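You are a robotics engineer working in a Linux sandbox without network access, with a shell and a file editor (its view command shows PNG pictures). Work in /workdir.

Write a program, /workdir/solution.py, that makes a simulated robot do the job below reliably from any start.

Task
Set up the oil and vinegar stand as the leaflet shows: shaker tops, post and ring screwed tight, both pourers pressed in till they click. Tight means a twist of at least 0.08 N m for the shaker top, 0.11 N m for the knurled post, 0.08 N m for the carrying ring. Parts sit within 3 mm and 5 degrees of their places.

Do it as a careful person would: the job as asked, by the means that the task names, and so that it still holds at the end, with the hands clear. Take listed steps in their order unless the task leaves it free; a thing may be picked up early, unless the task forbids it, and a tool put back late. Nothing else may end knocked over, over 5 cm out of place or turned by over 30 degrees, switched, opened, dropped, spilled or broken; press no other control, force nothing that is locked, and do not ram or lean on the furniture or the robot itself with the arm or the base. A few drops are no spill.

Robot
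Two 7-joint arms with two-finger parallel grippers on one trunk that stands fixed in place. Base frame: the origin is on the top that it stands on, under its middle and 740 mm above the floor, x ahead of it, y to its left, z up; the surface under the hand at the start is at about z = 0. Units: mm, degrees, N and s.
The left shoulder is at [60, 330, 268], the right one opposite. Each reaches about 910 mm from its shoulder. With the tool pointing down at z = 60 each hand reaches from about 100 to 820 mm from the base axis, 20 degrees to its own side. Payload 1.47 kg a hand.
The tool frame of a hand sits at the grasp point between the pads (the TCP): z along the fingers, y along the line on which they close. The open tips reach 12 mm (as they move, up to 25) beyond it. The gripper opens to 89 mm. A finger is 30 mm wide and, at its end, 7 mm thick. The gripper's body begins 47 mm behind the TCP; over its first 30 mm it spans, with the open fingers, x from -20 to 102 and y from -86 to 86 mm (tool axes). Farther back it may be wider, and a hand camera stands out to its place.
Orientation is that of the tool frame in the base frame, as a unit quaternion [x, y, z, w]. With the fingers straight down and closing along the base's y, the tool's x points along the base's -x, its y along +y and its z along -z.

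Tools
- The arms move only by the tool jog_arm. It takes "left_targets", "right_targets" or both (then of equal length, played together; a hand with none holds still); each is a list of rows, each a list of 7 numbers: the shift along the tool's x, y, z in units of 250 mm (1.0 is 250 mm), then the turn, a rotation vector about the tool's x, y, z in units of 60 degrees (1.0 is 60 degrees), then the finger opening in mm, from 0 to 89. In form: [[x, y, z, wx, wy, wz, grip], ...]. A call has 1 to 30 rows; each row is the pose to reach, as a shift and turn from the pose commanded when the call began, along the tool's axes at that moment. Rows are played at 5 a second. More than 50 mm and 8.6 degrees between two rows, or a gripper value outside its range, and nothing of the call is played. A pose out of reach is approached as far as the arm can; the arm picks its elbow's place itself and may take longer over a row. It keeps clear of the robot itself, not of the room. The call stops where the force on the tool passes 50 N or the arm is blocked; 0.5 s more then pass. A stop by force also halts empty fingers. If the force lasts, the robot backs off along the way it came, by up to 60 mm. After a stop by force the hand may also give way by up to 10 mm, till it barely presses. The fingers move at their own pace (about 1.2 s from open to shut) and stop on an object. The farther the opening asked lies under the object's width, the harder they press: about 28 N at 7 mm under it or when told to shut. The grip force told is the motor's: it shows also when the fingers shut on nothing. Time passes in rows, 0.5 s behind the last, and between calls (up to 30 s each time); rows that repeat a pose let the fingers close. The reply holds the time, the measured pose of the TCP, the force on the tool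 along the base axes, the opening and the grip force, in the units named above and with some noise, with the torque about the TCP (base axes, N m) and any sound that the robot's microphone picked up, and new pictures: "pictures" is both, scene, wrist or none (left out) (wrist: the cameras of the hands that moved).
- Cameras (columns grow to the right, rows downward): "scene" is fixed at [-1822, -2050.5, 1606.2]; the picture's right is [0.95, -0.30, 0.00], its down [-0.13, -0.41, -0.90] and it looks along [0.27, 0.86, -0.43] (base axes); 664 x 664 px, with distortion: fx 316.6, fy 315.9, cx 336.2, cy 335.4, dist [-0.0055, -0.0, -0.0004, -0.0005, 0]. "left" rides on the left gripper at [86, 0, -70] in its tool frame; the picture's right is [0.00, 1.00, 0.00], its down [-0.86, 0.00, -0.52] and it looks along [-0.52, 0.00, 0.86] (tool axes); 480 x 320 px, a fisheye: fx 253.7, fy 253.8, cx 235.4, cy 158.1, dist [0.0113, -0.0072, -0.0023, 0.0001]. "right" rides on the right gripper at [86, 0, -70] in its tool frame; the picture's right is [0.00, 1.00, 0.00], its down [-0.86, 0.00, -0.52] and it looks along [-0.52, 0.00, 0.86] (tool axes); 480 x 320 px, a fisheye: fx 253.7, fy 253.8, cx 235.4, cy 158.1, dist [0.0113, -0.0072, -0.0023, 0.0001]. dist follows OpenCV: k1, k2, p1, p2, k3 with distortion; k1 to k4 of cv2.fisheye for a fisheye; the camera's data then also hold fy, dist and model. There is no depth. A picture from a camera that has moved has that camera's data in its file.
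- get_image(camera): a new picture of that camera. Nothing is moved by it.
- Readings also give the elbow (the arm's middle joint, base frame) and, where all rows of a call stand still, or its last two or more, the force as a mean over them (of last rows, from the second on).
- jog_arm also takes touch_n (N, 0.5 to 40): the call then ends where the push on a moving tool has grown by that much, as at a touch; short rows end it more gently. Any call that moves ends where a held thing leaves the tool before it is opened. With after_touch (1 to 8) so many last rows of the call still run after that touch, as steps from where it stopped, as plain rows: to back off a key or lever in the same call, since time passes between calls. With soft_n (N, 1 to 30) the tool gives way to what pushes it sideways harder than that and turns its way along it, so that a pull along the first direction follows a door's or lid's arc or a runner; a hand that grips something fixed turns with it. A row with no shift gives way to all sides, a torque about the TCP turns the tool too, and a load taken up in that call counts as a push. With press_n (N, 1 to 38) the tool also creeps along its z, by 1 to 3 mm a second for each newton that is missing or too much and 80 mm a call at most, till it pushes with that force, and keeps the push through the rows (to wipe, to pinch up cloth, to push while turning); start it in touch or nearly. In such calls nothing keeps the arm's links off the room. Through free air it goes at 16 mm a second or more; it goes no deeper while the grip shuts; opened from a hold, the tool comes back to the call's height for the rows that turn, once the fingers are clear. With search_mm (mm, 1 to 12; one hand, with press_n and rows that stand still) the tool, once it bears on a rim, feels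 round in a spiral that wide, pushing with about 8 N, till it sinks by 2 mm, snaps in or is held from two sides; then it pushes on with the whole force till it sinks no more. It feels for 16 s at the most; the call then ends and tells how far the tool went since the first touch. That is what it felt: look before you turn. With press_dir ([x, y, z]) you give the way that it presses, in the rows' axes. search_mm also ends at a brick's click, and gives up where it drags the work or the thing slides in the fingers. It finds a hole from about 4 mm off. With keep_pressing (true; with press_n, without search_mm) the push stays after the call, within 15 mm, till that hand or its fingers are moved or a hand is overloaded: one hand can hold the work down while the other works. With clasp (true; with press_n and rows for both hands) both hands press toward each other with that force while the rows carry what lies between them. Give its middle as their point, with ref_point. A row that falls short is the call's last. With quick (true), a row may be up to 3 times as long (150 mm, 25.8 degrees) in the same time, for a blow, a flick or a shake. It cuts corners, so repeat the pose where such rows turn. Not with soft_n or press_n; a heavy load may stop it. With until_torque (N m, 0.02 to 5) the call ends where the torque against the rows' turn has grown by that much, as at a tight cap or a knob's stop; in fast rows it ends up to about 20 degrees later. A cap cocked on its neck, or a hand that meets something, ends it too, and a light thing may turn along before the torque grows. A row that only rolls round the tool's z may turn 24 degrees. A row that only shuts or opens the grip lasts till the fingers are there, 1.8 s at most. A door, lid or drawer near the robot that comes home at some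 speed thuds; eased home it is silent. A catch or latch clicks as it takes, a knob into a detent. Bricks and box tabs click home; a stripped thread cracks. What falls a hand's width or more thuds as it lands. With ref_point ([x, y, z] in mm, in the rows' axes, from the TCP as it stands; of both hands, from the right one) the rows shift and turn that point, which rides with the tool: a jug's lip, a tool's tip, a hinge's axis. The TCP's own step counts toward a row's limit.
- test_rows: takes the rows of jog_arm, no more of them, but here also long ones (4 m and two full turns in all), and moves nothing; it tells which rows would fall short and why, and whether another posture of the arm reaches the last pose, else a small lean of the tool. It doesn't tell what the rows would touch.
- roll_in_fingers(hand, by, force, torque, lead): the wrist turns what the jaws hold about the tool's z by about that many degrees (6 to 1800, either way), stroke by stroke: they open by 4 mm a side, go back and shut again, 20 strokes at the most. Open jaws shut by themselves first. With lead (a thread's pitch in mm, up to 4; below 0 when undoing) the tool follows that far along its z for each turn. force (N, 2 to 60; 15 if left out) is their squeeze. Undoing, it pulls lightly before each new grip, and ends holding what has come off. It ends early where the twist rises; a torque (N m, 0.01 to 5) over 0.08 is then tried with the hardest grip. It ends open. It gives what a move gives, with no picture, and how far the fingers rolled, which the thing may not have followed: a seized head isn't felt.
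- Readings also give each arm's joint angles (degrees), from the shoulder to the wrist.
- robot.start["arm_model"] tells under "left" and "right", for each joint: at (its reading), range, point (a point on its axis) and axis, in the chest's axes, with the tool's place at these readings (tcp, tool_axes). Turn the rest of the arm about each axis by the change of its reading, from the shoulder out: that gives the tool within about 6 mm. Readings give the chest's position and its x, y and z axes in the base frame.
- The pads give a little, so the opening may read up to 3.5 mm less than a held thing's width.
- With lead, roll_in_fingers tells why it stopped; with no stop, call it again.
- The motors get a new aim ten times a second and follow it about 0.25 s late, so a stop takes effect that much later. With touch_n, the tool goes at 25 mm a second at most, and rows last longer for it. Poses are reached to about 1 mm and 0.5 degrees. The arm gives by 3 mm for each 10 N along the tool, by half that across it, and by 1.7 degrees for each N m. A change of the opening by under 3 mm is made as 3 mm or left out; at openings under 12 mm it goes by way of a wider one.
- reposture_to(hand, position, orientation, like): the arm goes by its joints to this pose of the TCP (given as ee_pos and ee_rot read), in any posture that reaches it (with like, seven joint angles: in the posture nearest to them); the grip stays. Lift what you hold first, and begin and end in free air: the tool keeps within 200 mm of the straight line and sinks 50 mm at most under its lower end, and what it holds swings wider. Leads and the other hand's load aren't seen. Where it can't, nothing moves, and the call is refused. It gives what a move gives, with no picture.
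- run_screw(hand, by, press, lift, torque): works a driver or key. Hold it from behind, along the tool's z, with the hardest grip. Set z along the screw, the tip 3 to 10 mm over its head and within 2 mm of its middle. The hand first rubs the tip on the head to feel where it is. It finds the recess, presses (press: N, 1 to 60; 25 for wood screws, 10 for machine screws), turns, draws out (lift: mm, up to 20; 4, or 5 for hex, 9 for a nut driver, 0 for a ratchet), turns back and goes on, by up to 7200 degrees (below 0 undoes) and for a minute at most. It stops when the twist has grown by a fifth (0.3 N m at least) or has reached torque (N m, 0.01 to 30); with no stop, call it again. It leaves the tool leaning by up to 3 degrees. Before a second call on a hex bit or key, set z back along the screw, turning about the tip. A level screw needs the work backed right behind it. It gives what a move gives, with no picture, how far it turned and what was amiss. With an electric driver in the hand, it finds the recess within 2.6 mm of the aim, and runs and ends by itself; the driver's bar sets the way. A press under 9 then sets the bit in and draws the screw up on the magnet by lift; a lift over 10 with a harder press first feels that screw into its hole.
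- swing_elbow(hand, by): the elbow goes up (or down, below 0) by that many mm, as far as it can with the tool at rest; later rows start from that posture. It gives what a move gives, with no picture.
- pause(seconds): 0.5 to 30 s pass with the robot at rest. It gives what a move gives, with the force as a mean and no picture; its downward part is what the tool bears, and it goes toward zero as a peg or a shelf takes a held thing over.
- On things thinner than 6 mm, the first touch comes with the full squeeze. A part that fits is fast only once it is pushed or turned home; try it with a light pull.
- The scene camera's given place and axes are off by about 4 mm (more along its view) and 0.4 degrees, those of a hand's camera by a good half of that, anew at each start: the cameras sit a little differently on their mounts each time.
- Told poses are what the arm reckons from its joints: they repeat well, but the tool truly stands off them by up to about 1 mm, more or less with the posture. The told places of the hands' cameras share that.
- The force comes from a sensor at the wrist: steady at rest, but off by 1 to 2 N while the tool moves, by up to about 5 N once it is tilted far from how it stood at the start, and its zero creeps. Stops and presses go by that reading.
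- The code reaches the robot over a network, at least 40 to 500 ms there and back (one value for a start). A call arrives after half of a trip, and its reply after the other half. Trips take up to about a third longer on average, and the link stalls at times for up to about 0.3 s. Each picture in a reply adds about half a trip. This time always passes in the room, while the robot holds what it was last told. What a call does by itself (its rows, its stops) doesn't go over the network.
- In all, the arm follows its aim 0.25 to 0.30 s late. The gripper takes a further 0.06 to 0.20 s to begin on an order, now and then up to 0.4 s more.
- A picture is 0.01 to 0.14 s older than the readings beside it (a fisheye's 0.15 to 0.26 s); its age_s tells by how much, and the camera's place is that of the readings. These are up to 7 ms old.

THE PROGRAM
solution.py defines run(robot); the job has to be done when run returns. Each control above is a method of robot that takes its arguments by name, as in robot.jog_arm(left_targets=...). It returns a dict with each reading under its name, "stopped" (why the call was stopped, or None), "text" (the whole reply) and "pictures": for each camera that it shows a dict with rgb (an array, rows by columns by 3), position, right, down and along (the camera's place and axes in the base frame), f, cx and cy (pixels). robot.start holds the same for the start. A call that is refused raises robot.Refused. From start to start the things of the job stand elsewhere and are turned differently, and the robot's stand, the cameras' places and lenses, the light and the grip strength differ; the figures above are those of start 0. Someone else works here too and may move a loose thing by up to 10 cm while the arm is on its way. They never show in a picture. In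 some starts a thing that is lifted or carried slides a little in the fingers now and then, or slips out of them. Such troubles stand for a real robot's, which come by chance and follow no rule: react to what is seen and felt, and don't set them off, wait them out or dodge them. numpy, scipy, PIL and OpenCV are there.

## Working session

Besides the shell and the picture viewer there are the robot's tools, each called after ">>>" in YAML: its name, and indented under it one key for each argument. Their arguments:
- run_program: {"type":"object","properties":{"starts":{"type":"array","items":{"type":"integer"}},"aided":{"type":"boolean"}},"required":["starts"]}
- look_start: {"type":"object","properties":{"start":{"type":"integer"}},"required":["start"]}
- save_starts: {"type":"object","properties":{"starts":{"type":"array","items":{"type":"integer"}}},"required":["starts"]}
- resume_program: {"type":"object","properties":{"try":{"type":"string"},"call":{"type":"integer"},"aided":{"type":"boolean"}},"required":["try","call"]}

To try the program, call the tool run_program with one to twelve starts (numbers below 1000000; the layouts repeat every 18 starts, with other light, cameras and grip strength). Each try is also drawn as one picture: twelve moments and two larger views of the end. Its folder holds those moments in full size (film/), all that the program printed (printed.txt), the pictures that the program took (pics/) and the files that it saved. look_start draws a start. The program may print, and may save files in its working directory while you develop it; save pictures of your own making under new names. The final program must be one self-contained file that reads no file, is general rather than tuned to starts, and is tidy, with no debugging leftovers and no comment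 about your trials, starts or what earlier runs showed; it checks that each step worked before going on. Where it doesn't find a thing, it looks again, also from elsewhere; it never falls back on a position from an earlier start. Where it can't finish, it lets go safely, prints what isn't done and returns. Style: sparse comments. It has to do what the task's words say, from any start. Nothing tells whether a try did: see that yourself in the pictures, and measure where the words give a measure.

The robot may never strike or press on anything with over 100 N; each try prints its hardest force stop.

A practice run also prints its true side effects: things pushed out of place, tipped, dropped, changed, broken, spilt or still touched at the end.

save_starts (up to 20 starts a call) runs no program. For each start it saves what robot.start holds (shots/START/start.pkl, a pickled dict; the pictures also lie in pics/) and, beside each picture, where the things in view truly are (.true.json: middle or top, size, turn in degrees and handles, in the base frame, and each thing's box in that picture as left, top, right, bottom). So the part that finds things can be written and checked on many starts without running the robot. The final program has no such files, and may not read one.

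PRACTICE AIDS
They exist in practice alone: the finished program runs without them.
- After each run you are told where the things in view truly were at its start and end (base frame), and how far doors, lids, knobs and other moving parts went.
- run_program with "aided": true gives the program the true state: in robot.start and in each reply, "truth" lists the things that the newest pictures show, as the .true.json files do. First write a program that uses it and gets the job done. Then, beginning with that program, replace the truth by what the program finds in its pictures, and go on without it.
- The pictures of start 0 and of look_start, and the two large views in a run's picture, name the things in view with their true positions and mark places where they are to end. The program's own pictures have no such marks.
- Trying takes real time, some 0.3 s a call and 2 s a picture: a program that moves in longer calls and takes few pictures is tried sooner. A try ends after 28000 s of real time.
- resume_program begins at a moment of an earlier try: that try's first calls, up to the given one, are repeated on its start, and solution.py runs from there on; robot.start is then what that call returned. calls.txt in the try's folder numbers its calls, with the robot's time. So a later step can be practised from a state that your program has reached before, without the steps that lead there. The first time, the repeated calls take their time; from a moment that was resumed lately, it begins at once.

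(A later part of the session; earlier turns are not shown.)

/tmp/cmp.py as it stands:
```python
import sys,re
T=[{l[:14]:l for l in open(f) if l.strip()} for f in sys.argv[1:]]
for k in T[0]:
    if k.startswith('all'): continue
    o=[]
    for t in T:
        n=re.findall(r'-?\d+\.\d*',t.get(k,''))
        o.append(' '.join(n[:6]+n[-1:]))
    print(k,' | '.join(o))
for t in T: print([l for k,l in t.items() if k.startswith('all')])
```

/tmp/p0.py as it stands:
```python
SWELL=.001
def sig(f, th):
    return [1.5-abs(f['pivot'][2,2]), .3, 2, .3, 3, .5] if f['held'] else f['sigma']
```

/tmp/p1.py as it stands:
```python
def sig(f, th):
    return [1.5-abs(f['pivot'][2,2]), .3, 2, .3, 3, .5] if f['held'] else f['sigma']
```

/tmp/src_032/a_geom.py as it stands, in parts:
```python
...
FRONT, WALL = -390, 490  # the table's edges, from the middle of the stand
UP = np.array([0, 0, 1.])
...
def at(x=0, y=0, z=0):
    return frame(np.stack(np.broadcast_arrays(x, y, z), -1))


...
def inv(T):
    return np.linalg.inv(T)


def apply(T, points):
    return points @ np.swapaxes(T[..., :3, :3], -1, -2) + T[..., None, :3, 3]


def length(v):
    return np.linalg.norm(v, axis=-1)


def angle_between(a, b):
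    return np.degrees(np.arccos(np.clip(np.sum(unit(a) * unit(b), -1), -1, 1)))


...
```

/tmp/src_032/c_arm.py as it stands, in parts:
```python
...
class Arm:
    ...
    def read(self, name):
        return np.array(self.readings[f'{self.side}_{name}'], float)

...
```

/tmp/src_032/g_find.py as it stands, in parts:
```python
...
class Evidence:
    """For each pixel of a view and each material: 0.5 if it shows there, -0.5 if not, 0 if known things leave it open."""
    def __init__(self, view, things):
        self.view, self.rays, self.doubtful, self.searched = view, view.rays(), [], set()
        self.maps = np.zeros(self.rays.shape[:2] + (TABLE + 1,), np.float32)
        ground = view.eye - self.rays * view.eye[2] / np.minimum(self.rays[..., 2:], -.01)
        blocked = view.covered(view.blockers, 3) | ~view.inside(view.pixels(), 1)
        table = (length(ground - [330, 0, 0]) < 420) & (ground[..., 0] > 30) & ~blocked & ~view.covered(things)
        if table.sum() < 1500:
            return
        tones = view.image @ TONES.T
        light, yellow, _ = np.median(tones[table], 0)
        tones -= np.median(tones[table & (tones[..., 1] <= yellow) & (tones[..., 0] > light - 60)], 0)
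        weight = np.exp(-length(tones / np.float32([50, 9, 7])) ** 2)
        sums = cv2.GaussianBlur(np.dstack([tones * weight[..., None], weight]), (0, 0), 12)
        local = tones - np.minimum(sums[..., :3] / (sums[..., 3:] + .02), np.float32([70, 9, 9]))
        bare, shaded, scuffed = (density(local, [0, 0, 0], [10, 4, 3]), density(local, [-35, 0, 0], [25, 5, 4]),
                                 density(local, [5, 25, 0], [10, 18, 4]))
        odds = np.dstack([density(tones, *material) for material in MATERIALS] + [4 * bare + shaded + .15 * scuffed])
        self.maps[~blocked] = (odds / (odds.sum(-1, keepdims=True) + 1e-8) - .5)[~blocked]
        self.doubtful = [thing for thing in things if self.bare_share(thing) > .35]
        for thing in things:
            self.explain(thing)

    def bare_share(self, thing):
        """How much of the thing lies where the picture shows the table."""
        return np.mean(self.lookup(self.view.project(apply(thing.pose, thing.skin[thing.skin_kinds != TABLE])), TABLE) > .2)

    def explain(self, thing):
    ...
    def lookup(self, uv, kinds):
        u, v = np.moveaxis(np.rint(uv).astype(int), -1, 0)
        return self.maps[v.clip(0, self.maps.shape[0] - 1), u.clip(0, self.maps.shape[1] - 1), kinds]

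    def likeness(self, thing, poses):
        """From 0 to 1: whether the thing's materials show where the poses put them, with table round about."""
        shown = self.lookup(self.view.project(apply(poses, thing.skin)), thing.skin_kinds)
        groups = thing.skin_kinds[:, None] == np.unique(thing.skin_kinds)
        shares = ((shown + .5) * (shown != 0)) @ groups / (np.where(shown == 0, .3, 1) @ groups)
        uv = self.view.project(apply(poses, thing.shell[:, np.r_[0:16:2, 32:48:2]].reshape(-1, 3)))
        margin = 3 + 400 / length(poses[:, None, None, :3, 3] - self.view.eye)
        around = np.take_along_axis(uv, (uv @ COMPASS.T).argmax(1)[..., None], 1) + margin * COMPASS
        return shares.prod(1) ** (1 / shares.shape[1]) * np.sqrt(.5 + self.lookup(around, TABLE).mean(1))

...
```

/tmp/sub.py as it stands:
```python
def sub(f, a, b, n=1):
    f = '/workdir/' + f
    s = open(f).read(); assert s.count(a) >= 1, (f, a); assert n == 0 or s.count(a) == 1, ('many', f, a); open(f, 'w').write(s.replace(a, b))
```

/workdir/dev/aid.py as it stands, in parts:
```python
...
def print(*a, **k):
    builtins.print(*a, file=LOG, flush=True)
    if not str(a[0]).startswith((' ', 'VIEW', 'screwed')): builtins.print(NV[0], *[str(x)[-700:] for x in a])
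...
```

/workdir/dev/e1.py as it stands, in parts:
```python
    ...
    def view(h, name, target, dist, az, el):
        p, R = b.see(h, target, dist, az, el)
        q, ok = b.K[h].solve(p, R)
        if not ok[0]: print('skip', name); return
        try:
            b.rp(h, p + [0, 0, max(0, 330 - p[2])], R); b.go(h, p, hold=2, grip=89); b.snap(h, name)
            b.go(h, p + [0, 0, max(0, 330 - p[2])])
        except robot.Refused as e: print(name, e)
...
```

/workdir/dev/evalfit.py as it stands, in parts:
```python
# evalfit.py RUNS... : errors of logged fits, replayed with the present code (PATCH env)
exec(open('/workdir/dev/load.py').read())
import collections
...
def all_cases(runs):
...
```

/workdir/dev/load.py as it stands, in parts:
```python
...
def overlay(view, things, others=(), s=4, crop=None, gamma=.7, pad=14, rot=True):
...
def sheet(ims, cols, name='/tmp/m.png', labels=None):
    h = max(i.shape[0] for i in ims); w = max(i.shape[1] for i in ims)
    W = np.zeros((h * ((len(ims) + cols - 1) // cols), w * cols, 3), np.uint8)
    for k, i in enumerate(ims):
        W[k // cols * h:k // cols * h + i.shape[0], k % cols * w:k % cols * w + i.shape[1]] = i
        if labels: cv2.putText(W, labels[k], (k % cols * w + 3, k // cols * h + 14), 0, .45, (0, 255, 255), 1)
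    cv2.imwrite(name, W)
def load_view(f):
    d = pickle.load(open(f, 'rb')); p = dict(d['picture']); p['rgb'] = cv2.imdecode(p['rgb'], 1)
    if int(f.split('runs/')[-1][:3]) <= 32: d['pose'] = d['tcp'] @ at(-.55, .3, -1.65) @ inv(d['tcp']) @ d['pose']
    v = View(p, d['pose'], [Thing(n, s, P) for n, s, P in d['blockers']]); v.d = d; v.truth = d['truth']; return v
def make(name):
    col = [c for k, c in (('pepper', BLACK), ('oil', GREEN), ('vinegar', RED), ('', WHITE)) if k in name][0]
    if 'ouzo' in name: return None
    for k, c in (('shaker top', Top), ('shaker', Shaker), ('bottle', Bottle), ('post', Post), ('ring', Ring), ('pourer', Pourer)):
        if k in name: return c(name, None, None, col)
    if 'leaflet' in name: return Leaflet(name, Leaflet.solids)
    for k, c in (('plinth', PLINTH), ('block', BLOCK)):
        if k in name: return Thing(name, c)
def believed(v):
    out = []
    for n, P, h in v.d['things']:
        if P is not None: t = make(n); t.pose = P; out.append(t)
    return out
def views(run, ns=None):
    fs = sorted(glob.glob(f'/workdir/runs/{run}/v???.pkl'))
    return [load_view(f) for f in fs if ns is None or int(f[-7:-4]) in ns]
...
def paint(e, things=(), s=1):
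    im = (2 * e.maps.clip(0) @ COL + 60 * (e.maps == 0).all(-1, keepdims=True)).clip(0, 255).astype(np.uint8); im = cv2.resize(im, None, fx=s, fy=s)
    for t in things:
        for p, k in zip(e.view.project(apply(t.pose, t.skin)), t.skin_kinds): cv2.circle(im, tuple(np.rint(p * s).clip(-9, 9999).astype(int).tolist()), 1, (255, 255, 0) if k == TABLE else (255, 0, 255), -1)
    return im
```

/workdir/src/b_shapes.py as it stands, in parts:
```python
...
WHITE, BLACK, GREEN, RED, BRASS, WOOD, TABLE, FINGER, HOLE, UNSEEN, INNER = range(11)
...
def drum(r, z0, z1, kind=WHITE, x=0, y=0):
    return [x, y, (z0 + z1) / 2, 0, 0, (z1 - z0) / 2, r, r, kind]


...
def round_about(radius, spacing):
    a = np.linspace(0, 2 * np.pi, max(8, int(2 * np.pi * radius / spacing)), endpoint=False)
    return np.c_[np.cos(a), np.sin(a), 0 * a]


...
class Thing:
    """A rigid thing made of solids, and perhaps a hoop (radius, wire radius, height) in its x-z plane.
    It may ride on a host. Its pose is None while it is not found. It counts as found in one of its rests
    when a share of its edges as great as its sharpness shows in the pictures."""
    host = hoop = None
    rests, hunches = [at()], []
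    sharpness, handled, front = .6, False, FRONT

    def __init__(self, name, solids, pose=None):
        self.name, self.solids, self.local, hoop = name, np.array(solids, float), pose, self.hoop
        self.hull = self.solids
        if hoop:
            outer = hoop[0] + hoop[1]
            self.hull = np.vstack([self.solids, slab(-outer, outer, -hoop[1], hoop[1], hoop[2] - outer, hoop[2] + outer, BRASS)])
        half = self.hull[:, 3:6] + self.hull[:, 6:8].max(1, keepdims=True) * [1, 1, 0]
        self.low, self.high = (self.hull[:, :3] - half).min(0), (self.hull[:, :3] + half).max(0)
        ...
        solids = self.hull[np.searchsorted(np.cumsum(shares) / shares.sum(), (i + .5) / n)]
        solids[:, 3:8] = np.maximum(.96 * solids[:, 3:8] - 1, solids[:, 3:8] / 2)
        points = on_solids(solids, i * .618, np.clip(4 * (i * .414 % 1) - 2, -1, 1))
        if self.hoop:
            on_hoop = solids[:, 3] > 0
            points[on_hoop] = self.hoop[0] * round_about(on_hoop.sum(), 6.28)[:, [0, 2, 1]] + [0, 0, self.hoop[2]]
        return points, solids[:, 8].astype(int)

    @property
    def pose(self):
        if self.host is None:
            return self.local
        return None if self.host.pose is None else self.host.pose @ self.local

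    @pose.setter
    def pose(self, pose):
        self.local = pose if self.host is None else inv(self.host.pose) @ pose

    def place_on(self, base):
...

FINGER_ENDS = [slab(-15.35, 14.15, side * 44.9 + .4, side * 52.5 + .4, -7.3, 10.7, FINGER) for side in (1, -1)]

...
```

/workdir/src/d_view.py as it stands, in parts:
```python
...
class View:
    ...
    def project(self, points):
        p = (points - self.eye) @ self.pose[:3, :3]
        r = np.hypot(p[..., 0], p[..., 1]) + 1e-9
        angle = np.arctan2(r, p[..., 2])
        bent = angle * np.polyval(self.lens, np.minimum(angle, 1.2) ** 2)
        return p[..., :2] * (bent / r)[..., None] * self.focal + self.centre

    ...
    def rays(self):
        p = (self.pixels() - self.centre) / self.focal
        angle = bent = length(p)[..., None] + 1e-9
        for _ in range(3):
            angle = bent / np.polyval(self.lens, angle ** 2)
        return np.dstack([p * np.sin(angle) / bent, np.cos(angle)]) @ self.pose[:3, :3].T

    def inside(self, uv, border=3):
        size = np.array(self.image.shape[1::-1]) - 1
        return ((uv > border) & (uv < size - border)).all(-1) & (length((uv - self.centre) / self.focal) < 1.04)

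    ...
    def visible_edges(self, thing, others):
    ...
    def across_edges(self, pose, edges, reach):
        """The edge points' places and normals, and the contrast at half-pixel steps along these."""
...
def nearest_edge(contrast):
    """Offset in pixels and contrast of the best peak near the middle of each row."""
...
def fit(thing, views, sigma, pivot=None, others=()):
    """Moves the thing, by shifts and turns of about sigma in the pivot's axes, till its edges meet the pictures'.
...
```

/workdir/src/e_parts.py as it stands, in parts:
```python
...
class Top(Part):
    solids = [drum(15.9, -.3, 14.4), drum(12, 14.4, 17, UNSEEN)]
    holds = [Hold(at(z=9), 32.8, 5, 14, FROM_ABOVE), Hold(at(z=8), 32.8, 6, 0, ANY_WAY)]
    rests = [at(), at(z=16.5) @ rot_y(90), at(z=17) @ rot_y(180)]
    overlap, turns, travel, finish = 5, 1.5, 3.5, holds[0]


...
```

```bash
cd /workdir; export OMP_NUM_THREADS=1; cat > /tmp/e.py <<'E'
exec(open('/tmp/sub.py').read())
sub('src/b_shapes.py', "-7.3, 10.7, FINGER", "-6.2, 11.8, FINGER")
sub('dev/load.py', "at(-.55, .3, -1.65)", "at(-.55, .3, -.6)")
E
python /tmp/e.py
(PATCH=/tmp/p0.py python dev/evalfit.py 030 032 > /tmp/d.txt &  PATCH=/tmp/p1.py python dev/evalfit.py 030 032 > /tmp/e.txt; wait); python /tmp/cmp.py /tmp/c.txt /tmp/d.txt /tmp/e.txt; grep held /tmp/e.txt
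```

```text
block pick     0.63 0.89 0.24 0.85 0.88 2.1 0.0 | 0.61 0.89 0.24 0.83 0.99 2.0 0.0 | 0.62 0.90 0.24 0.83 0.98 2.1 0.0
bottle bring   0.78 0.89 0.33 0.55 0.96 1.9 0.0 | 0.81 0.90 0.28 0.40 1.24 2.2 0.0 | 0.82 0.89 0.29 0.45 1.25 2.2 0.0
bottle check   0.69 0.80 0.25 0.43 1.17 1.8 0.8 | 0.69 0.80 0.26 0.44 1.18 1.9 0.7 | 0.70 0.80 0.25 0.45 1.08 1.6 0.8
bottle held    0.59 0.74 0.00 0.00 1.16 1.8 0.8 | 0.59 0.72 0.00 0.00 1.29 2.2 1.1 | 0.57 0.72 0.00 0.00 1.34 2.2 1.0
bottle pick    0.62 0.75 0.21 0.48 0.79 3.1 0.0 | 0.60 0.75 0.21 0.56 0.79 2.6 0.0 | 0.60 0.75 0.20 0.51 0.78 2.2 0.0
pepper bring   0.62 0.74 0.26 0.48 0.92 1.8 0.0 | 0.63 0.74 0.25 0.44 0.91 1.7 0.0 | 0.62 0.73 0.25 0.43 0.92 1.7 0.0
pepper check   0.72 0.82 0.27 0.55 1.30 3.8 1.7 | 0.71 0.83 0.26 0.56 1.54 4.1 1.5 | 0.71 0.82 0.25 0.49 1.20 2.2 1.6
pepper held    0.64 0.74 0.00 0.00 1.10 2.0 2.0 | 0.63 0.69 0.00 0.00 1.06 2.1 2.6 | 0.57 0.65 0.00 0.00 1.35 2.7 2.7
pepper pick    0.37 0.80 0.22 0.45 0.58 0.9 0.0 | 0.49 0.79 0.23 0.45 0.62 1.4 0.0 | 0.48 0.79 0.23 0.56 0.64 1.4 0.0
plinth bring   0.70 0.83 0.19 0.43 0.78 1.8 0.0 | 0.68 0.82 0.19 0.43 0.81 1.8 0.0 | 0.67 0.82 0.19 0.43 0.79 1.8 0.0
plinth check   0.74 0.83 0.19 0.45 0.81 1.8 0.0 | 0.66 0.83 0.18 0.43 0.92 1.8 0.0 | 0.65 0.82 0.18 0.42 0.91 1.8 0.0
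plinth pick    0.70 0.84 0.23 0.67 1.19 3.7 0.0 | 0.74 0.84 0.22 0.70 1.03 3.3 0.0 | 0.73 0.84 0.21 0.65 1.06 3.3 0.0
plinth reach   0.58 0.82 0.17 0.33 0.99 1.9 0.0 | 0.64 0.81 0.17 0.31 1.02 2.0 0.0 | 0.65 0.81 0.17 0.31 1.01 2.1 0.0
post bring     0.52 0.66 0.06 0.14 1.82 2.6 0.0 | 0.65 0.75 0.06 0.18 1.90 2.7 0.0 | 0.55 0.74 0.06 0.19 1.93 2.8 0.0
post check     0.74 0.86 0.11 0.23 0.86 2.8 0.8 | 0.71 0.86 0.11 0.26 0.98 2.7 0.9 | 0.73 0.87 0.11 0.27 1.03 2.5 0.8
post held      0.66 0.74 0.00 0.00 1.33 4.4 1.3 | 0.69 0.76 0.00 0.00 1.34 5.1 1.6 | 0.69 0.76 0.00 0.00 1.38 5.0 1.7
post pick      0.68 0.81 0.16 0.37 1.14 3.4 1.6 | 0.68 0.81 0.14 0.28 1.04 3.3 1.6 | 0.68 0.81 0.14 0.26 1.01 3.3 1.6
post reach     0.77 0.86 0.16 0.36 0.89 1.4 0.0 | 0.76 0.86 0.16 0.35 0.93 1.5 0.0 | 0.76 0.86 0.16 0.37 0.95 1.6 0.0
pourer check   0.72 0.80 0.23 0.48 2.04 3.5 0.8 | 0.72 0.80 0.25 0.59 1.96 3.3 0.7 | 0.72 0.80 0.25 0.56 1.98 3.3 0.7
pourer held    0.63 0.72 0.00 0.00 1.15 1.7 1.0 | 0.64 0.72 0.00 0.00 0.97 1.5 0.9 | 0.63 0.72 0.00 0.00 0.95 1.5 0.8
pourer pick    0.47 0.73 0.17 0.72 1.53 2.5 0.0 | 0.43 0.72 0.17 0.65 1.43 2.4 0.0 | 0.41 0.72 0.17 0.65 1.43 2.4 0.0
pourer reach   0.67 0.79 0.19 0.45 0.84 1.7 0.0 | 0.67 0.80 0.19 0.50 1.00 1.9 0.0 | 0.69 0.80 0.19 0.52 0.98 1.9 0.0
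ring check     0.59 0.79 0.12 0.33 2.27 3.6 1.1 | 0.64 0.80 0.12 0.33 2.18 3.6 0.9 | 0.63 0.80 0.12 0.32 2.17 3.6 0.9
ring held      0.62 0.80 0.00 0.00 0.85 1.9 1.9 | 0.62 0.79 0.00 0.00 0.75 1.6 2.7 | 0.63 0.81 0.00 0.00 0.76 1.7 2.9
ring pick      0.83 0.89 0.07 0.19 0.74 1.6 0.0 | 0.85 0.90 0.08 0.17 0.65 1.4 0.0 | 0.85 0.90 0.08 0.16 0.64 1.4 0.0
ring reach     0.60 0.69 0.08 0.21 1.85 3.9 0.0 | 0.57 0.71 0.09 0.22 1.91 3.9 0.0 | 0.57 0.71 0.09 0.23 1.87 3.9 0.0
salt bring     0.70 0.80 0.21 0.35 1.01 1.7 0.0 | 0.70 0.80 0.21 0.35 0.99 1.6 0.0 | 0.70 0.80 0.21 0.34 1.00 1.5 0.0
salt check     0.78 0.87 0.18 0.43 0.86 1.6 0.9 | 0.80 0.88 0.17 0.39 0.88 1.7 0.9 | 0.80 0.88 0.17 0.39 0.91 2.0 0.8
salt held      0.64 0.79 0.00 0.00 0.91 1.5 1.2 | 0.29 0.73 0.00 0.00 1.40 5.5 1.8 | 0.27 0.67 0.00 0.00 1.86 5.2 2.0
salt pick      0.51 0.81 0.15 0.30 0.56 1.2 0.0 | 0.55 0.80 0.15 0.30 0.73 1.6 0.0 | 0.54 0.80 0.15 0.29 0.74 1.6 0.0
top bring      0.79 0.88 0.11 0.23 1.20 1.8 0.0 | 0.77 0.88 0.11 0.30 1.42 2.6 0.0 | 0.79 0.88 0.09 0.25 1.43 2.5 0.0
top check      0.54 0.78 0.18 0.43 1.47 3.6 1.0 | 0.56 0.78 0.17 0.45 1.50 4.1 0.9 | 0.54 0.77 0.18 0.46 1.57 4.1 0.7
top held       0.62 0.75 0.00 0.00 1.70 3.8 4.2 | 0.52 0.74 0.00 0.00 1.89 2.9 5.9 | 0.51 0.73 0.00 0.00 1.89 3.0 5.9
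top pick       0.64 0.75 0.14 0.60 1.05 1.6 0.0 | 0.61 0.75 0.12 0.54 1.06 1.8 0.0 | 0.61 0.76 0.12 0.59 1.05 1.8 0.0
top reach      0.58 0.74 0.23 0.52 0.93 1.9 0.0 | 0.63 0.74 0.23 0.57 0.84 1.9 0.0 | 0.61 0.75 0.22 0.60 0.85 1.9 0.0
top searc      0.89 0.91 0.23 0.66 1.51 2.8 0.0 | 0.89 0.90 0.21 0.67 1.46 2.5 0.0 | 0.89 0.90 0.22 0.72 1.51 2.5 0.0
['all [ 0.8   1.12  0.15 -0.01  0.09  0.16  0.29] 49.91909670829773\n']
['all [0.8  1.16 0.15 0.25 0.08 0.22 0.3 ] 49.607616901397705\n']
['all [0.79 1.18 0.15 0.29 0.08 0.18 0.3 ] 49.49198770523071\n']
bottle held    n 16 support min 0.57 mean 0.72 | absent mean 0.00 max 0.00 | err mean 1.34 max 2.2 bias [ 0.8  0.2 -0.8] tilt 0.5 1.0
pepper held    n 15 support min 0.57 mean 0.65 | absent mean 0.00 max 0.00 | err mean 1.35 max 2.7 bias [ 0.4  0.2 -1.1] tilt 1.6 2.7
post held      n 16 support min 0.69 mean 0.76 | absent mean 0.00 max 0.00 | err mean 1.38 max 5.0 bias [ 0.2 -0.   0.6] tilt 0.6 1.7
pourer held    n 15 support min 0.63 mean 0.72 | absent mean 0.00 max 0.00 | err mean 0.95 max 1.5 bias [-0.3  0.4 -0.4] tilt 0.4 0.8
ring held      n  9 support min 0.63 mean 0.81 | absent mean 0.00 max 0.00 | err mean 0.76 max 1.7 bias [-0.1  0.3 -0.1] tilt 0.7 2.9
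salt held      n 16 support min 0.27 mean 0.67 | absent mean 0.00 max 0.00 | err mean 1.86 max 5.2 bias [ 1.1  0.3 -1.3] tilt 1.2 2.0
top held       n 24 support min 0.51 mean 0.73 | absent mean 0.00 max 0.00 | err mean 1.89 max 3.0 bias [ 1.2  0.2 -1. ] tilt 2.5 5.9
```

```bash
cd /workdir; export OMP_NUM_THREADS=1; cat > /tmp/h.py <<'E'
exec(open('/workdir/dev/evalfit.py').read().split("if __name__")[0])
ims=[];lab=[]
for d, f, v, th, oth, t in all_cases(['030','032']):
    if not f['held'] or not any(k in th.name for k in sys.argv[1].split(',')): continue
    R=v.d['tcp'][:3,:3].T; e0=R@(th.middle-t['centre']); tl0=angle_between(th.pose[:3,2],UP)
    th.pose=v.d['tcp']@at(-.6,0,0)@inv(v.d['tcp'])@th.pose
    u=fit(th,[v],[1.6-abs(f['pivot'][2,2]), .3, 2, .3, 3, .5],f['pivot'],oth)
    e=R@(th.middle-t['centre']); tl=angle_between(th.pose[:3,2],UP)
    if length(e)>2.3 or length(e0)>2.6:
        print(d,f['view'],th.name,'before',e0,'%.1f'%tl0,'after',e,'%.1f'%tl,'true tilt',t['tilt'],'u %.2f'%u)
        ims.append(overlay(v,[th],oth,crop=330)); lab.append(d[-11:]+' %d'%f['view'])
sheet(ims[:12],4,labels=lab)
E
python /tmp/h.py post,salt,pepper,top
```

```text
/030_start1 30 shaker top before [2.7  0.03 0.55] 0.1 after [ 2.1  -0.01 -0.87] 2.4 true tilt 0 u 0.78
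/030_start3 14 salt shaker before [ 0.2   0.32 -4.92] 0.1 after [-0.11  0.56 -0.72] 0.4 true tilt 1 u 0.80
/030_start3 17 pepper shaker before [ 0.88  0.26 -4.34] 0.3 after [ 0.01  0.51 -1.07] 1.1 true tilt 0 u 0.65
/030_start3 31 knurled post before [-0.48  0.43  3.07] 0.1 after [-0.61  0.68  0.9 ] 0.8 true tilt 0 u 0.75
032_start12 34 knurled post before [-1.32 -0.14  3.05] 0.1 after [-0.99  0.29  5.18] 0.4 true tilt 1 u 0.74
032_start13 56 knurled post before [-3.13 -0.29  0.03] 0.3 after [-2.18 -0.32  3.46] 1.8 true tilt 0 u 0.67
032_start13 57 knurled post before [-0.78  0.66  4.79] 0.2 after [-1.26  0.5   2.28] 0.3 true tilt 1 u 0.78
032_start13 58 knurled post before [-1.52 -0.67  6.5 ] 0.2 after [-1.01 -0.18  3.25] 1.3 true tilt 0 u 0.73
032_start13 73 knurled post before [-1.32  0.12  1.39] 89.4 after [-1.69  0.32  1.59] 90.7 true tilt 90 u 0.74
/032_start2 49 knurled post before [ 0.31 -0.74  2.62] 0.2 after [-0.55 -0.33  0.67] 0.2 true tilt 1 u 0.83
/032_start4 23 shaker top before [ 3.06  0.15 -0.24] 179.8 after [2.65 0.24 1.7 ] 178.2 true tilt 0 u 0.85
/032_start4 25 shaker top before [-0.27  1.89  1.07] 89.9 after [-1.09  2.11  1.  ] 88.5 true tilt 90 u 0.64
/032_start8 13 salt shaker before [ 2.7   0.31 -0.72] 0.1 after [ 3.71  0.58 -3.11] 6.2 true tilt 4 u 0.31
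/032_start8 14 salt shaker before [ 5.05 -0.17 -3.25] 0.2 after [ 6.4  -0.36 -2.36] 6.3 true tilt 9 u 0.44
/032_start8 15 salt shaker before [ 7.77 -0.65 -2.5 ] 0.2 after [ 7.3  -1.1  -3.18] 1.2 true tilt 16 u 0.43
/032_start8 16 salt shaker before [ 7.29 -1.38 -1.94] 0.0 after [ 6.06 -1.21 -4.08] 0.9 true tilt 15 u 0.51
```

View /tmp/m.png

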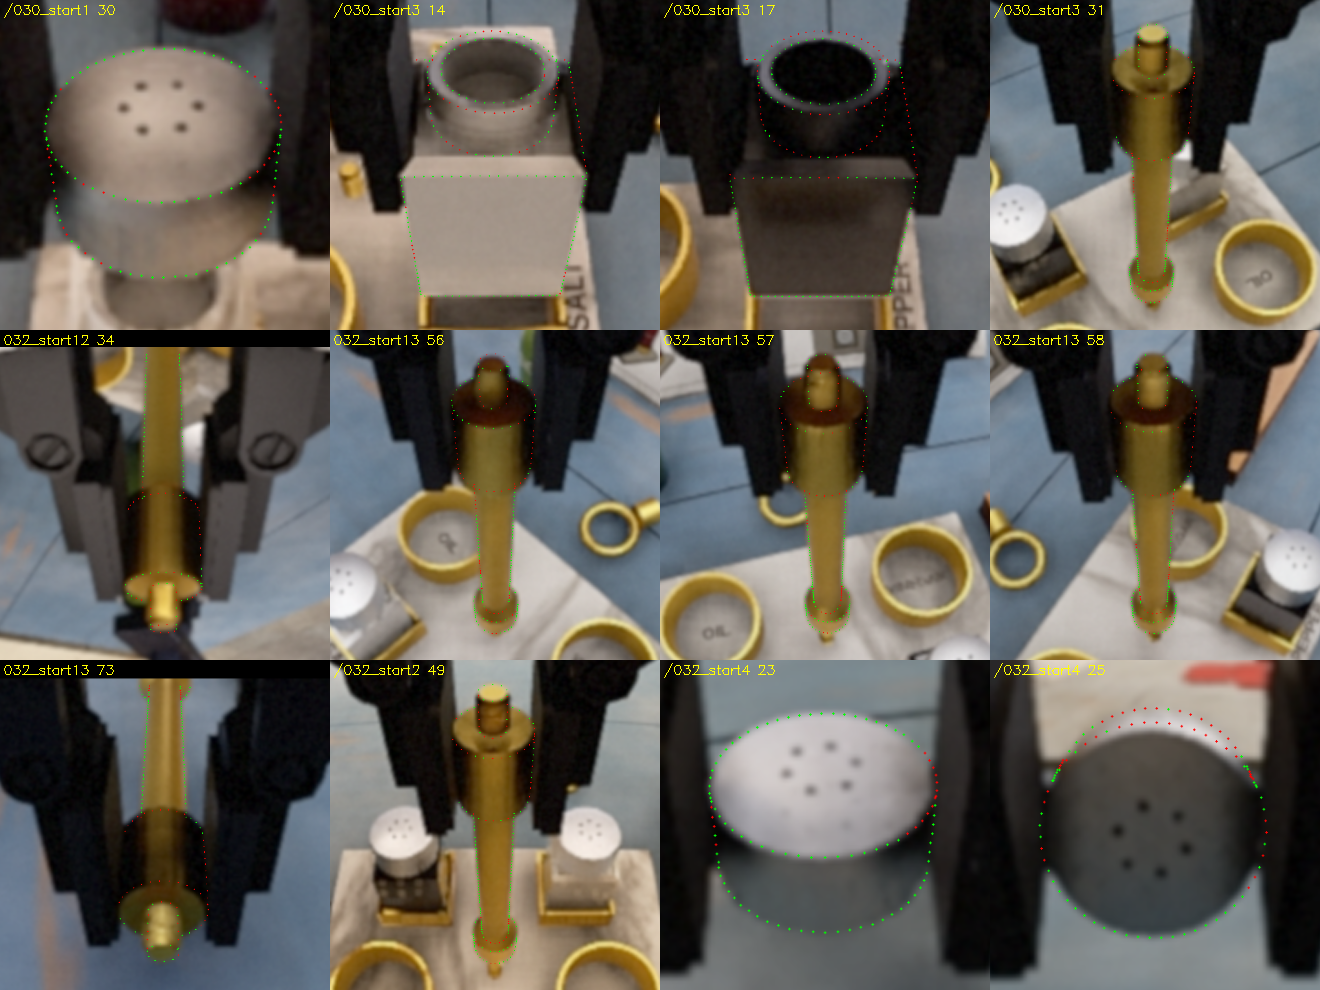

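```bash
cd /workdir; export OMP_NUM_THREADS=1; cat > /tmp/e.py <<'E'
exec(open('/tmp/sub.py').read())
sub('src/b_shapes.py', "-6.2, 11.8, FINGER", "-6.4, 11.6, FINGER")
sub('dev/load.py', "at(-.55, .3, -.6)", "at(-.55, .3, -.8)")
E
python /tmp/e.py
cat > dev/tops.py <<'E'
exec(open('/workdir/dev/load.py').read())
key=sys.argv[1]; want=eval('lambda t,d: '+sys.argv[2]); ims=[];lab=[]; rng=np.random.default_rng(int(os.environ.get('SEED',0)))
C=[]
for run in sys.argv[3:]:
  for f in sorted(glob.glob(f'/workdir/runs/{run}*/v???.pkl')):
    d=pickle.load(open(f,'rb'))
    for t in d['truth']:
        if key in t['name'] and t['centre'][2]<45 and want(t,length(t['centre']-d['pose'][:3,3])): C.append((f,t))
print(len(C))
for i in rng.permutation(len(C)):
    f,t=C[i]; v=load_view(f); c=np.array(t['centre'],float); uv=v.project(c)
    if not v.inside(uv,10): continue
    e=Evidence(v,[x for x in believed(v) if key not in x.name]); h=32*254/length(c-v.eye); S=130
    M=np.array([[S/(2*h),0,-(uv[0]-h)*S/(2*h)],[0,S/(2*h),-(uv[1]-h)*S/(2*h)]])
    im=cv2.imdecode(v.d['picture']['rgb'],1)[...,::-1]
    ims.append(np.hstack([cv2.warpAffine(np.ascontiguousarray(x),M,(S,S),flags=cv2.INTER_CUBIC) for x in (im,paint(e))])); lab.append(f"{f.split('start')[1][:-4]} t{t['tilt']} d{length(c-v.eye):.0f}")
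    if len(ims)==40: break
sheet(ims,5,labels=lab)
E
python dev/tops.py "shaker top" "t['tilt']<10 and 250<d<560" 030 032 029
```

```text
635
```

View /tmp/m.png

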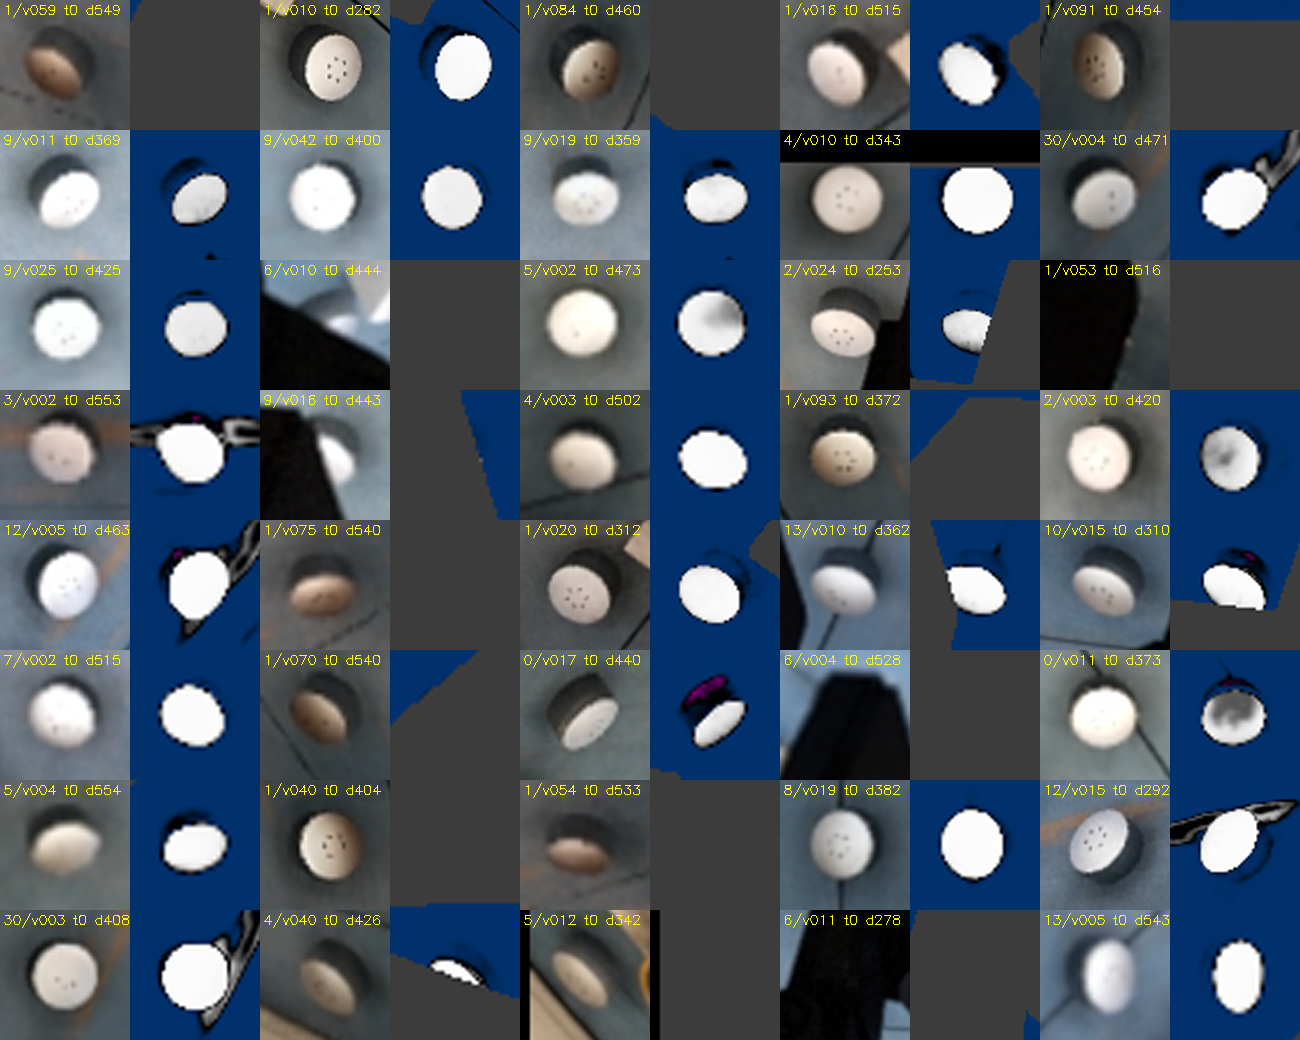

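```bash
cd /workdir; export OMP_NUM_THREADS=1; cat > /tmp/h.py <<'E'
exec(open('/workdir/dev/load.py').read())
ims=[]
for a in sys.argv[1:]:
    r,n=a.split(':')
    for v in views(r,[int(k) for k in n.split(',')]):
        e=Evidence(v,[x for x in believed(v) if 'shaker top' not in x.name]); ims+= [overlay(v,[],s=1,rot=False),paint(e)]
        print(v.d['why'],v.d['side'],v.eye,[t['centre'] for t in v.truth if 'shaker top' in t['name']])
sheet(ims,2)
E
python /tmp/h.py 032_start1:40,84,93
```

```text
pick right [ 647.9  -131.33  163.82] [[265.0, -96.0, 77.0], [530.0, -107.0, 9.0]]
```

View /tmp/m.png

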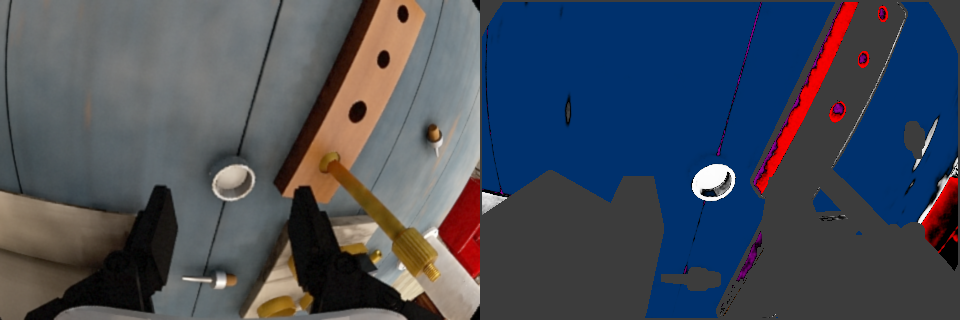

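```bash
cd /workdir; export OMP_NUM_THREADS=1; ls runs | grep -E "^0(29|30)"; python /tmp/h.py 030_start1:40,84,93
```

```text
029_start16
029_start17
029_start23
029_start24
029_start27
029_start30
030_start0
030_start1
030_start2
030_start3
search right [ 522.52 -124.55  380.08] [[264.0, -96.0, 77.0], [669.0, -63.0, 9.0]]
search right [ 397.29 -157.15  367.49] [[264.0, -96.0, 77.0], [669.0, -63.0, 9.0]]
search right [ 744.99 -246.87  322.86] [[264.0, -96.0, 77.0], [669.0, -63.0, 9.0]]
```

View /tmp/m.png

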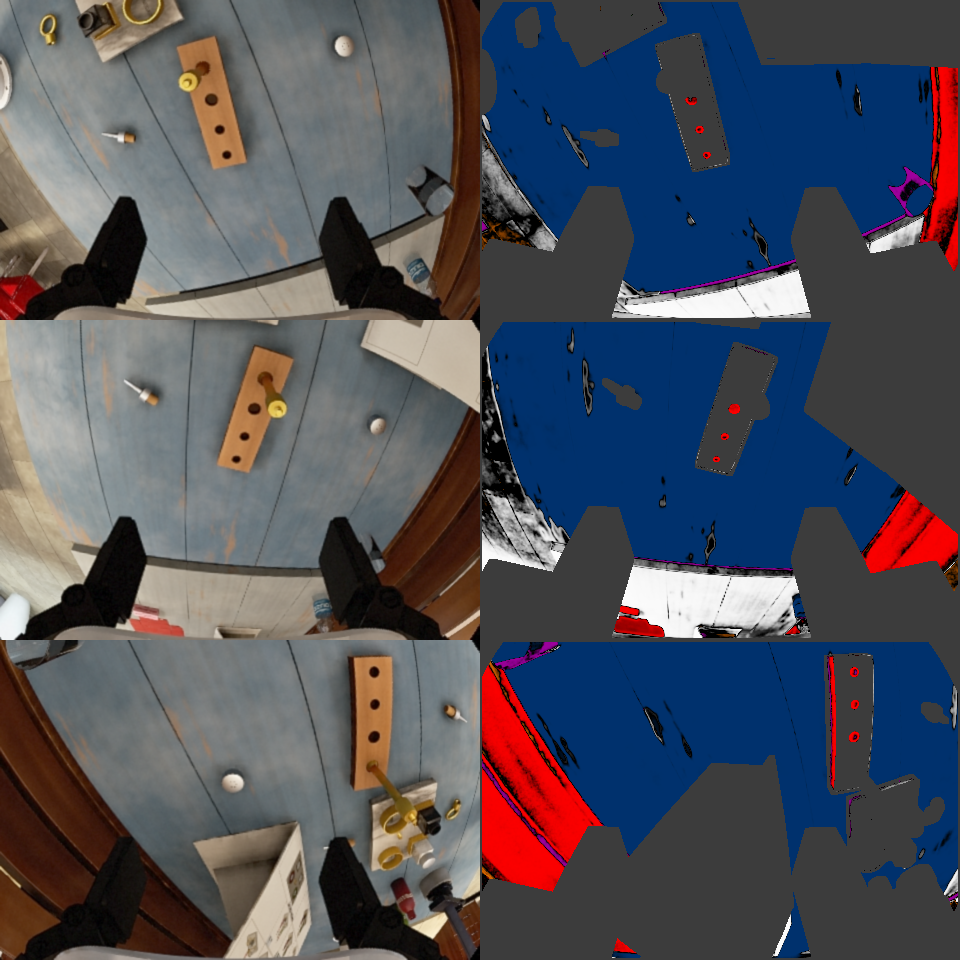

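```bash
cd /workdir; export OMP_NUM_THREADS=1; cat > /tmp/e.py <<'E'
exec(open('/tmp/sub.py').read())
sub('src/e_parts.py', "drum(12, 14.4, 17, UNSEEN)]", "drum(12, 14.4, 17, UNSEEN), drum(13.8, -.3, .7, HOLE)]")
sub('src/e_parts.py', """    overlap, turns, travel, finish = 5, 1.5, 3.5, holds[0]
""", """    overlap, turns, travel, sheen, finish = 5, 1.5, 3.5, 5, holds[0]

    def spread_skin(self, shares):
        ring = round_about(16, 6.28)
        return np.vstack([r * ring + z * UP for r, z in ((10, 1), (15, 6), (15, 10), (10, 16))]), np.full(64, WHITE)
""")
sub('src/b_shapes.py', """    sharpness, handled, front = .6, False, FRONT
""", """    sharpness, sheen, handled, front = .6, np.inf, False, FRONT
""")
sub('src/b_shapes.py', """    @property
    def pose(self):
        if self.host is None:""", """    def posed_skin(self, poses):
        \"\"\"The skin's points, and which show their material: a shiny thing mirrors the table but for its top.\"\"\"
        points = apply(poses, self.skin)
        return points, points[..., 2] > points[..., 2].max(-1, keepdims=True) - self.sheen

    @property
    def pose(self):
        if self.host is None:""")
sub('src/g_find.py', """        return np.mean(self.lookup(self.view.project(apply(thing.pose, thing.skin[thing.skin_kinds != TABLE])), TABLE) > .2)
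""", """        points, matt = thing.posed_skin(thing.pose)
        return np.mean(self.lookup(self.view.project(points[matt & (thing.skin_kinds != TABLE)]), TABLE) > .2)
""")
sub('src/g_find.py', """        shown = self.lookup(self.view.project(apply(poses, thing.skin)), thing.skin_kinds)
""", """        points, matt = thing.posed_skin(poses)
        shown = self.lookup(self.view.project(points), thing.skin_kinds)
""")
sub('src/g_find.py', "shares = ((shown + .5) * (shown != 0)) @ groups / (np.where(shown == 0, .3, 1) @ groups)", "shares = (matt * (shown + .5) * (shown != 0)) @ groups / (matt * np.where(shown == 0, .3, 1) @ groups)")
sub('src/g_find.py', "view, view.rays(), [], set()", "view, np.float32(view.rays()), [], set()")
E
python /tmp/e.py
cat > /tmp/h.py <<'E'
exec(open('/workdir/dev/load.py').read())
rng=np.random.default_rng(0); out=[]
for run in sys.argv[1:]:
  for f in sorted(glob.glob(f'/workdir/runs/{run}*/v???.pkl')):
    d=pickle.load(open(f,'rb'))
    for t in d['truth']:
        c=np.array(t['centre'],float); dist=length(c-d['pose'][:3,3])
        if 'shaker top' in t['name'] and dist<330 and length(c-d['tcp'][:3,3])>30 and (c[2]<20 or t['tilt']>160) and (t['tilt']>160 or d['why']=='pick' and dist<200):
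            v=load_view(f)
            if not v.inside(v.project(c),30): continue
            oth=[x for x in believed(v) if length(x.middle-c)>20]; r=[]
            for flip in (0,1):
                th=make('shaker top'); th.pose=at(c[0],c[1],c[2]-9*(c[2]>20) if c[2]>20 else 0)@th.rests[2*flip]
                r.append(fit(th,[v],[4,4,0,0,0,0],None,oth))
                if flip:
                    E=v.visible_edges(th,oth); E=E[np.isclose(length(E[:,:2]),13.8)]
                    if len(E): off,st=nearest_edge(v.across_edges(th.pose,E,3)[2]); r+= [np.mean((abs(off)<1)&(st>7)),np.median(st),np.median(off)]
            print(f[-22:-4],d['why'][:5],t['tilt'],'%.0f'%dist,np.array(r))
E
python /tmp/h.py 030 032
```

```text
ns/030_start0/v015 pick 0 171 [ 0.81  0.51  0.34 21.29  1.34]
ns/030_start0/v020 pick 0 170 [ 0.8   0.54  0.4  13.97  1.43]
ns/030_start1/v029 pick 0 169 [ 0.71  0.46  0.24 19.48  1.26]
ns/030_start3/v019 pick 0 170 [ 0.72  0.5   0.29 20.29  1.37]
ns/030_start3/v019 pick 0 165 [ 0.57  0.44  0.2  21.24  1.74]
ns/030_start3/v024 pick 0 169 [ 0.77  0.43  0.24 20.98  1.45]
ns/032_start1/v030 pick 0 169 [ 0.76  0.44  0.18 20.04  1.35]
ns/032_start1/v035 pick 0 178 [ 0.64  0.46  0.45 24.39  0.37]
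ns/032_start1/v037 pick 180 201 [  0.81   0.89   1.   100.88   0.2 ]
ns/032_start1/v038 pick 180 187 [ 0.68  0.85  0.87 64.16  0.49]
ns/032_start1/v039 pick 180 188 [ 0.71  0.88  1.   95.56  0.28]
ns/032_start1/v040 pick 180 196 [ 0.59  0.82  0.87 53.13  0.29]
ns/032_start1/v046 pick 180 311 [ 0.77  0.8   0.97 23.51  0.37]
ns/032_start1/v050 pick 180 190 [ 0.81  0.82  0.87 57.94  0.31]
ns/032_start1/v053 pick 180 190 [ 0.77  0.87  0.93 69.3   0.24]
ns/032_start1/v056 pick 180 180 [ 0.73  0.85  0.82 60.59  0.7 ]
ns/032_start1/v057 searc 180 310 [ 0.78  0.93  1.   43.12  0.36]
ns/032_start1/v058 searc 180 305 [ 0.73  0.89  0.94 27.43  0.16]
ns/032_start1/v059 pick 180 188 [  0.74   0.87   0.93 102.71   0.38]
ns/032_start1/v061 searc 180 311 [ 0.74  0.71  0.74 40.09  0.3 ]
ns/032_start1/v063 pick 180 190 [ 0.7   0.88  0.98 70.8   0.3 ]
ns/032_start1/v066 pick 180 189 [ 0.64  0.87  0.85 97.36  0.45]
ns/032_start1/v072 pick 180 288 [ 0.9   0.86  0.89 86.6   0.33]
s/032_start10/v016 pick 0 172 [ 0.66  0.45  0.27 18.08  1.31]
s/032_start10/v021 pick 0 172 [ 0.81  0.48  0.31 13.85  1.62]
s/032_start11/v022 pick 0 173 [ 0.7   0.55  0.4  17.36  0.59]
s/032_start11/v027 pick 0 167 [ 0.71  0.44  0.26 16.76  1.03]
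s/032_start12/v016 pick 0 176 [ 0.85  0.38  0.35 19.02  0.59]
s/032_start12/v021 pick 0 172 [ 0.76  0.42  0.28 14.63  1.2 ]
s/032_start13/v042 pick 0 162 [ 0.65  0.43  0.37 17.16  0.66]
s/032_start13/v047 pick 0 163 [ 0.64  0.47  0.42 16.17  0.5 ]
ns/032_start2/v026 pick 0 173 [ 0.84  0.49  0.27 19.15  1.56]
ns/032_start2/v031 pick 0 172 [ 0.73  0.47  0.35 17.14  0.95]
ns/032_start4/v022 pick 0 184 [ 0.7   0.4   0.18 16.43  1.56]
ns/032_start4/v024 pick 0 182 [ 0.7   0.45  0.23 18.19  1.19]
ns/032_start4/v026 pick 180 212 [ 0.72  0.78  1.   54.51  0.02]
ns/032_start4/v027 pick 180 200 [ 0.81  0.89  0.89 72.67 -0.34]
ns/032_start4/v030 pick 180 172 [ 0.57  0.74  0.77 42.13  0.29]
ns/032_start4/v032 check 175 170 [ 0.63  0.7   0.66 79.55  0.25]
ns/032_start4/v034 searc 175 307 [ 0.74  0.68  0.59 18.32  0.65]
ns/032_start4/v035 reach 175 168 [ 0.7   0.7   0.63 28.28  0.45]
ns/032_start4/v036 reach 178 166 [ 0.76  0.59  0.53 30.81  0.04]
ns/032_start4/v037 reach 177 166 [ 0.77  0.62  0.57 42.9   0.46]
ns/032_start4/v038 reach 176 168 [ 0.68  0.61  0.57 47.42  0.5 ]
ns/032_start4/v039 reach 176 170 [ 0.63  0.66  0.67 35.77  0.36]
ns/032_start4/v040 reach 173 171 [ 0.68  0.64  0.6  32.56  0.49]
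ns/032_start5/v012 pick 0 169 [ 0.76  0.43  0.34 14.92  1.12]
ns/032_start5/v017 pick 0 171 [ 0.7   0.39  0.17 15.44  1.38]
ns/032_start6/v013 pick 0 170 [ 0.78  0.44  0.34 16.01  1.07]
ns/032_start6/v018 pick 0 171 [ 0.73  0.47  0.36 13.95  0.74]
ns/032_start7/v005 pick 0 187 [ 0.76  0.46  0.35 24.6   0.87]
ns/032_start7/v011 pick 0 170 [ 0.72  0.53  0.45 18.75  0.72]
ns/032_start7/v016 pick 0 171 [ 0.71  0.43  0.32 21.84  0.84]
ns/032_start8/v012 pick 0 157 [ 0.78  0.26  0.    2.07 -1.47]
ns/032_start8/v028 pick 0 172 [ 0.79  0.47  0.35 16.6   0.91]
ns/032_start8/v033 pick 0 169 [ 0.66  0.4   0.23 16.11  1.05]
```

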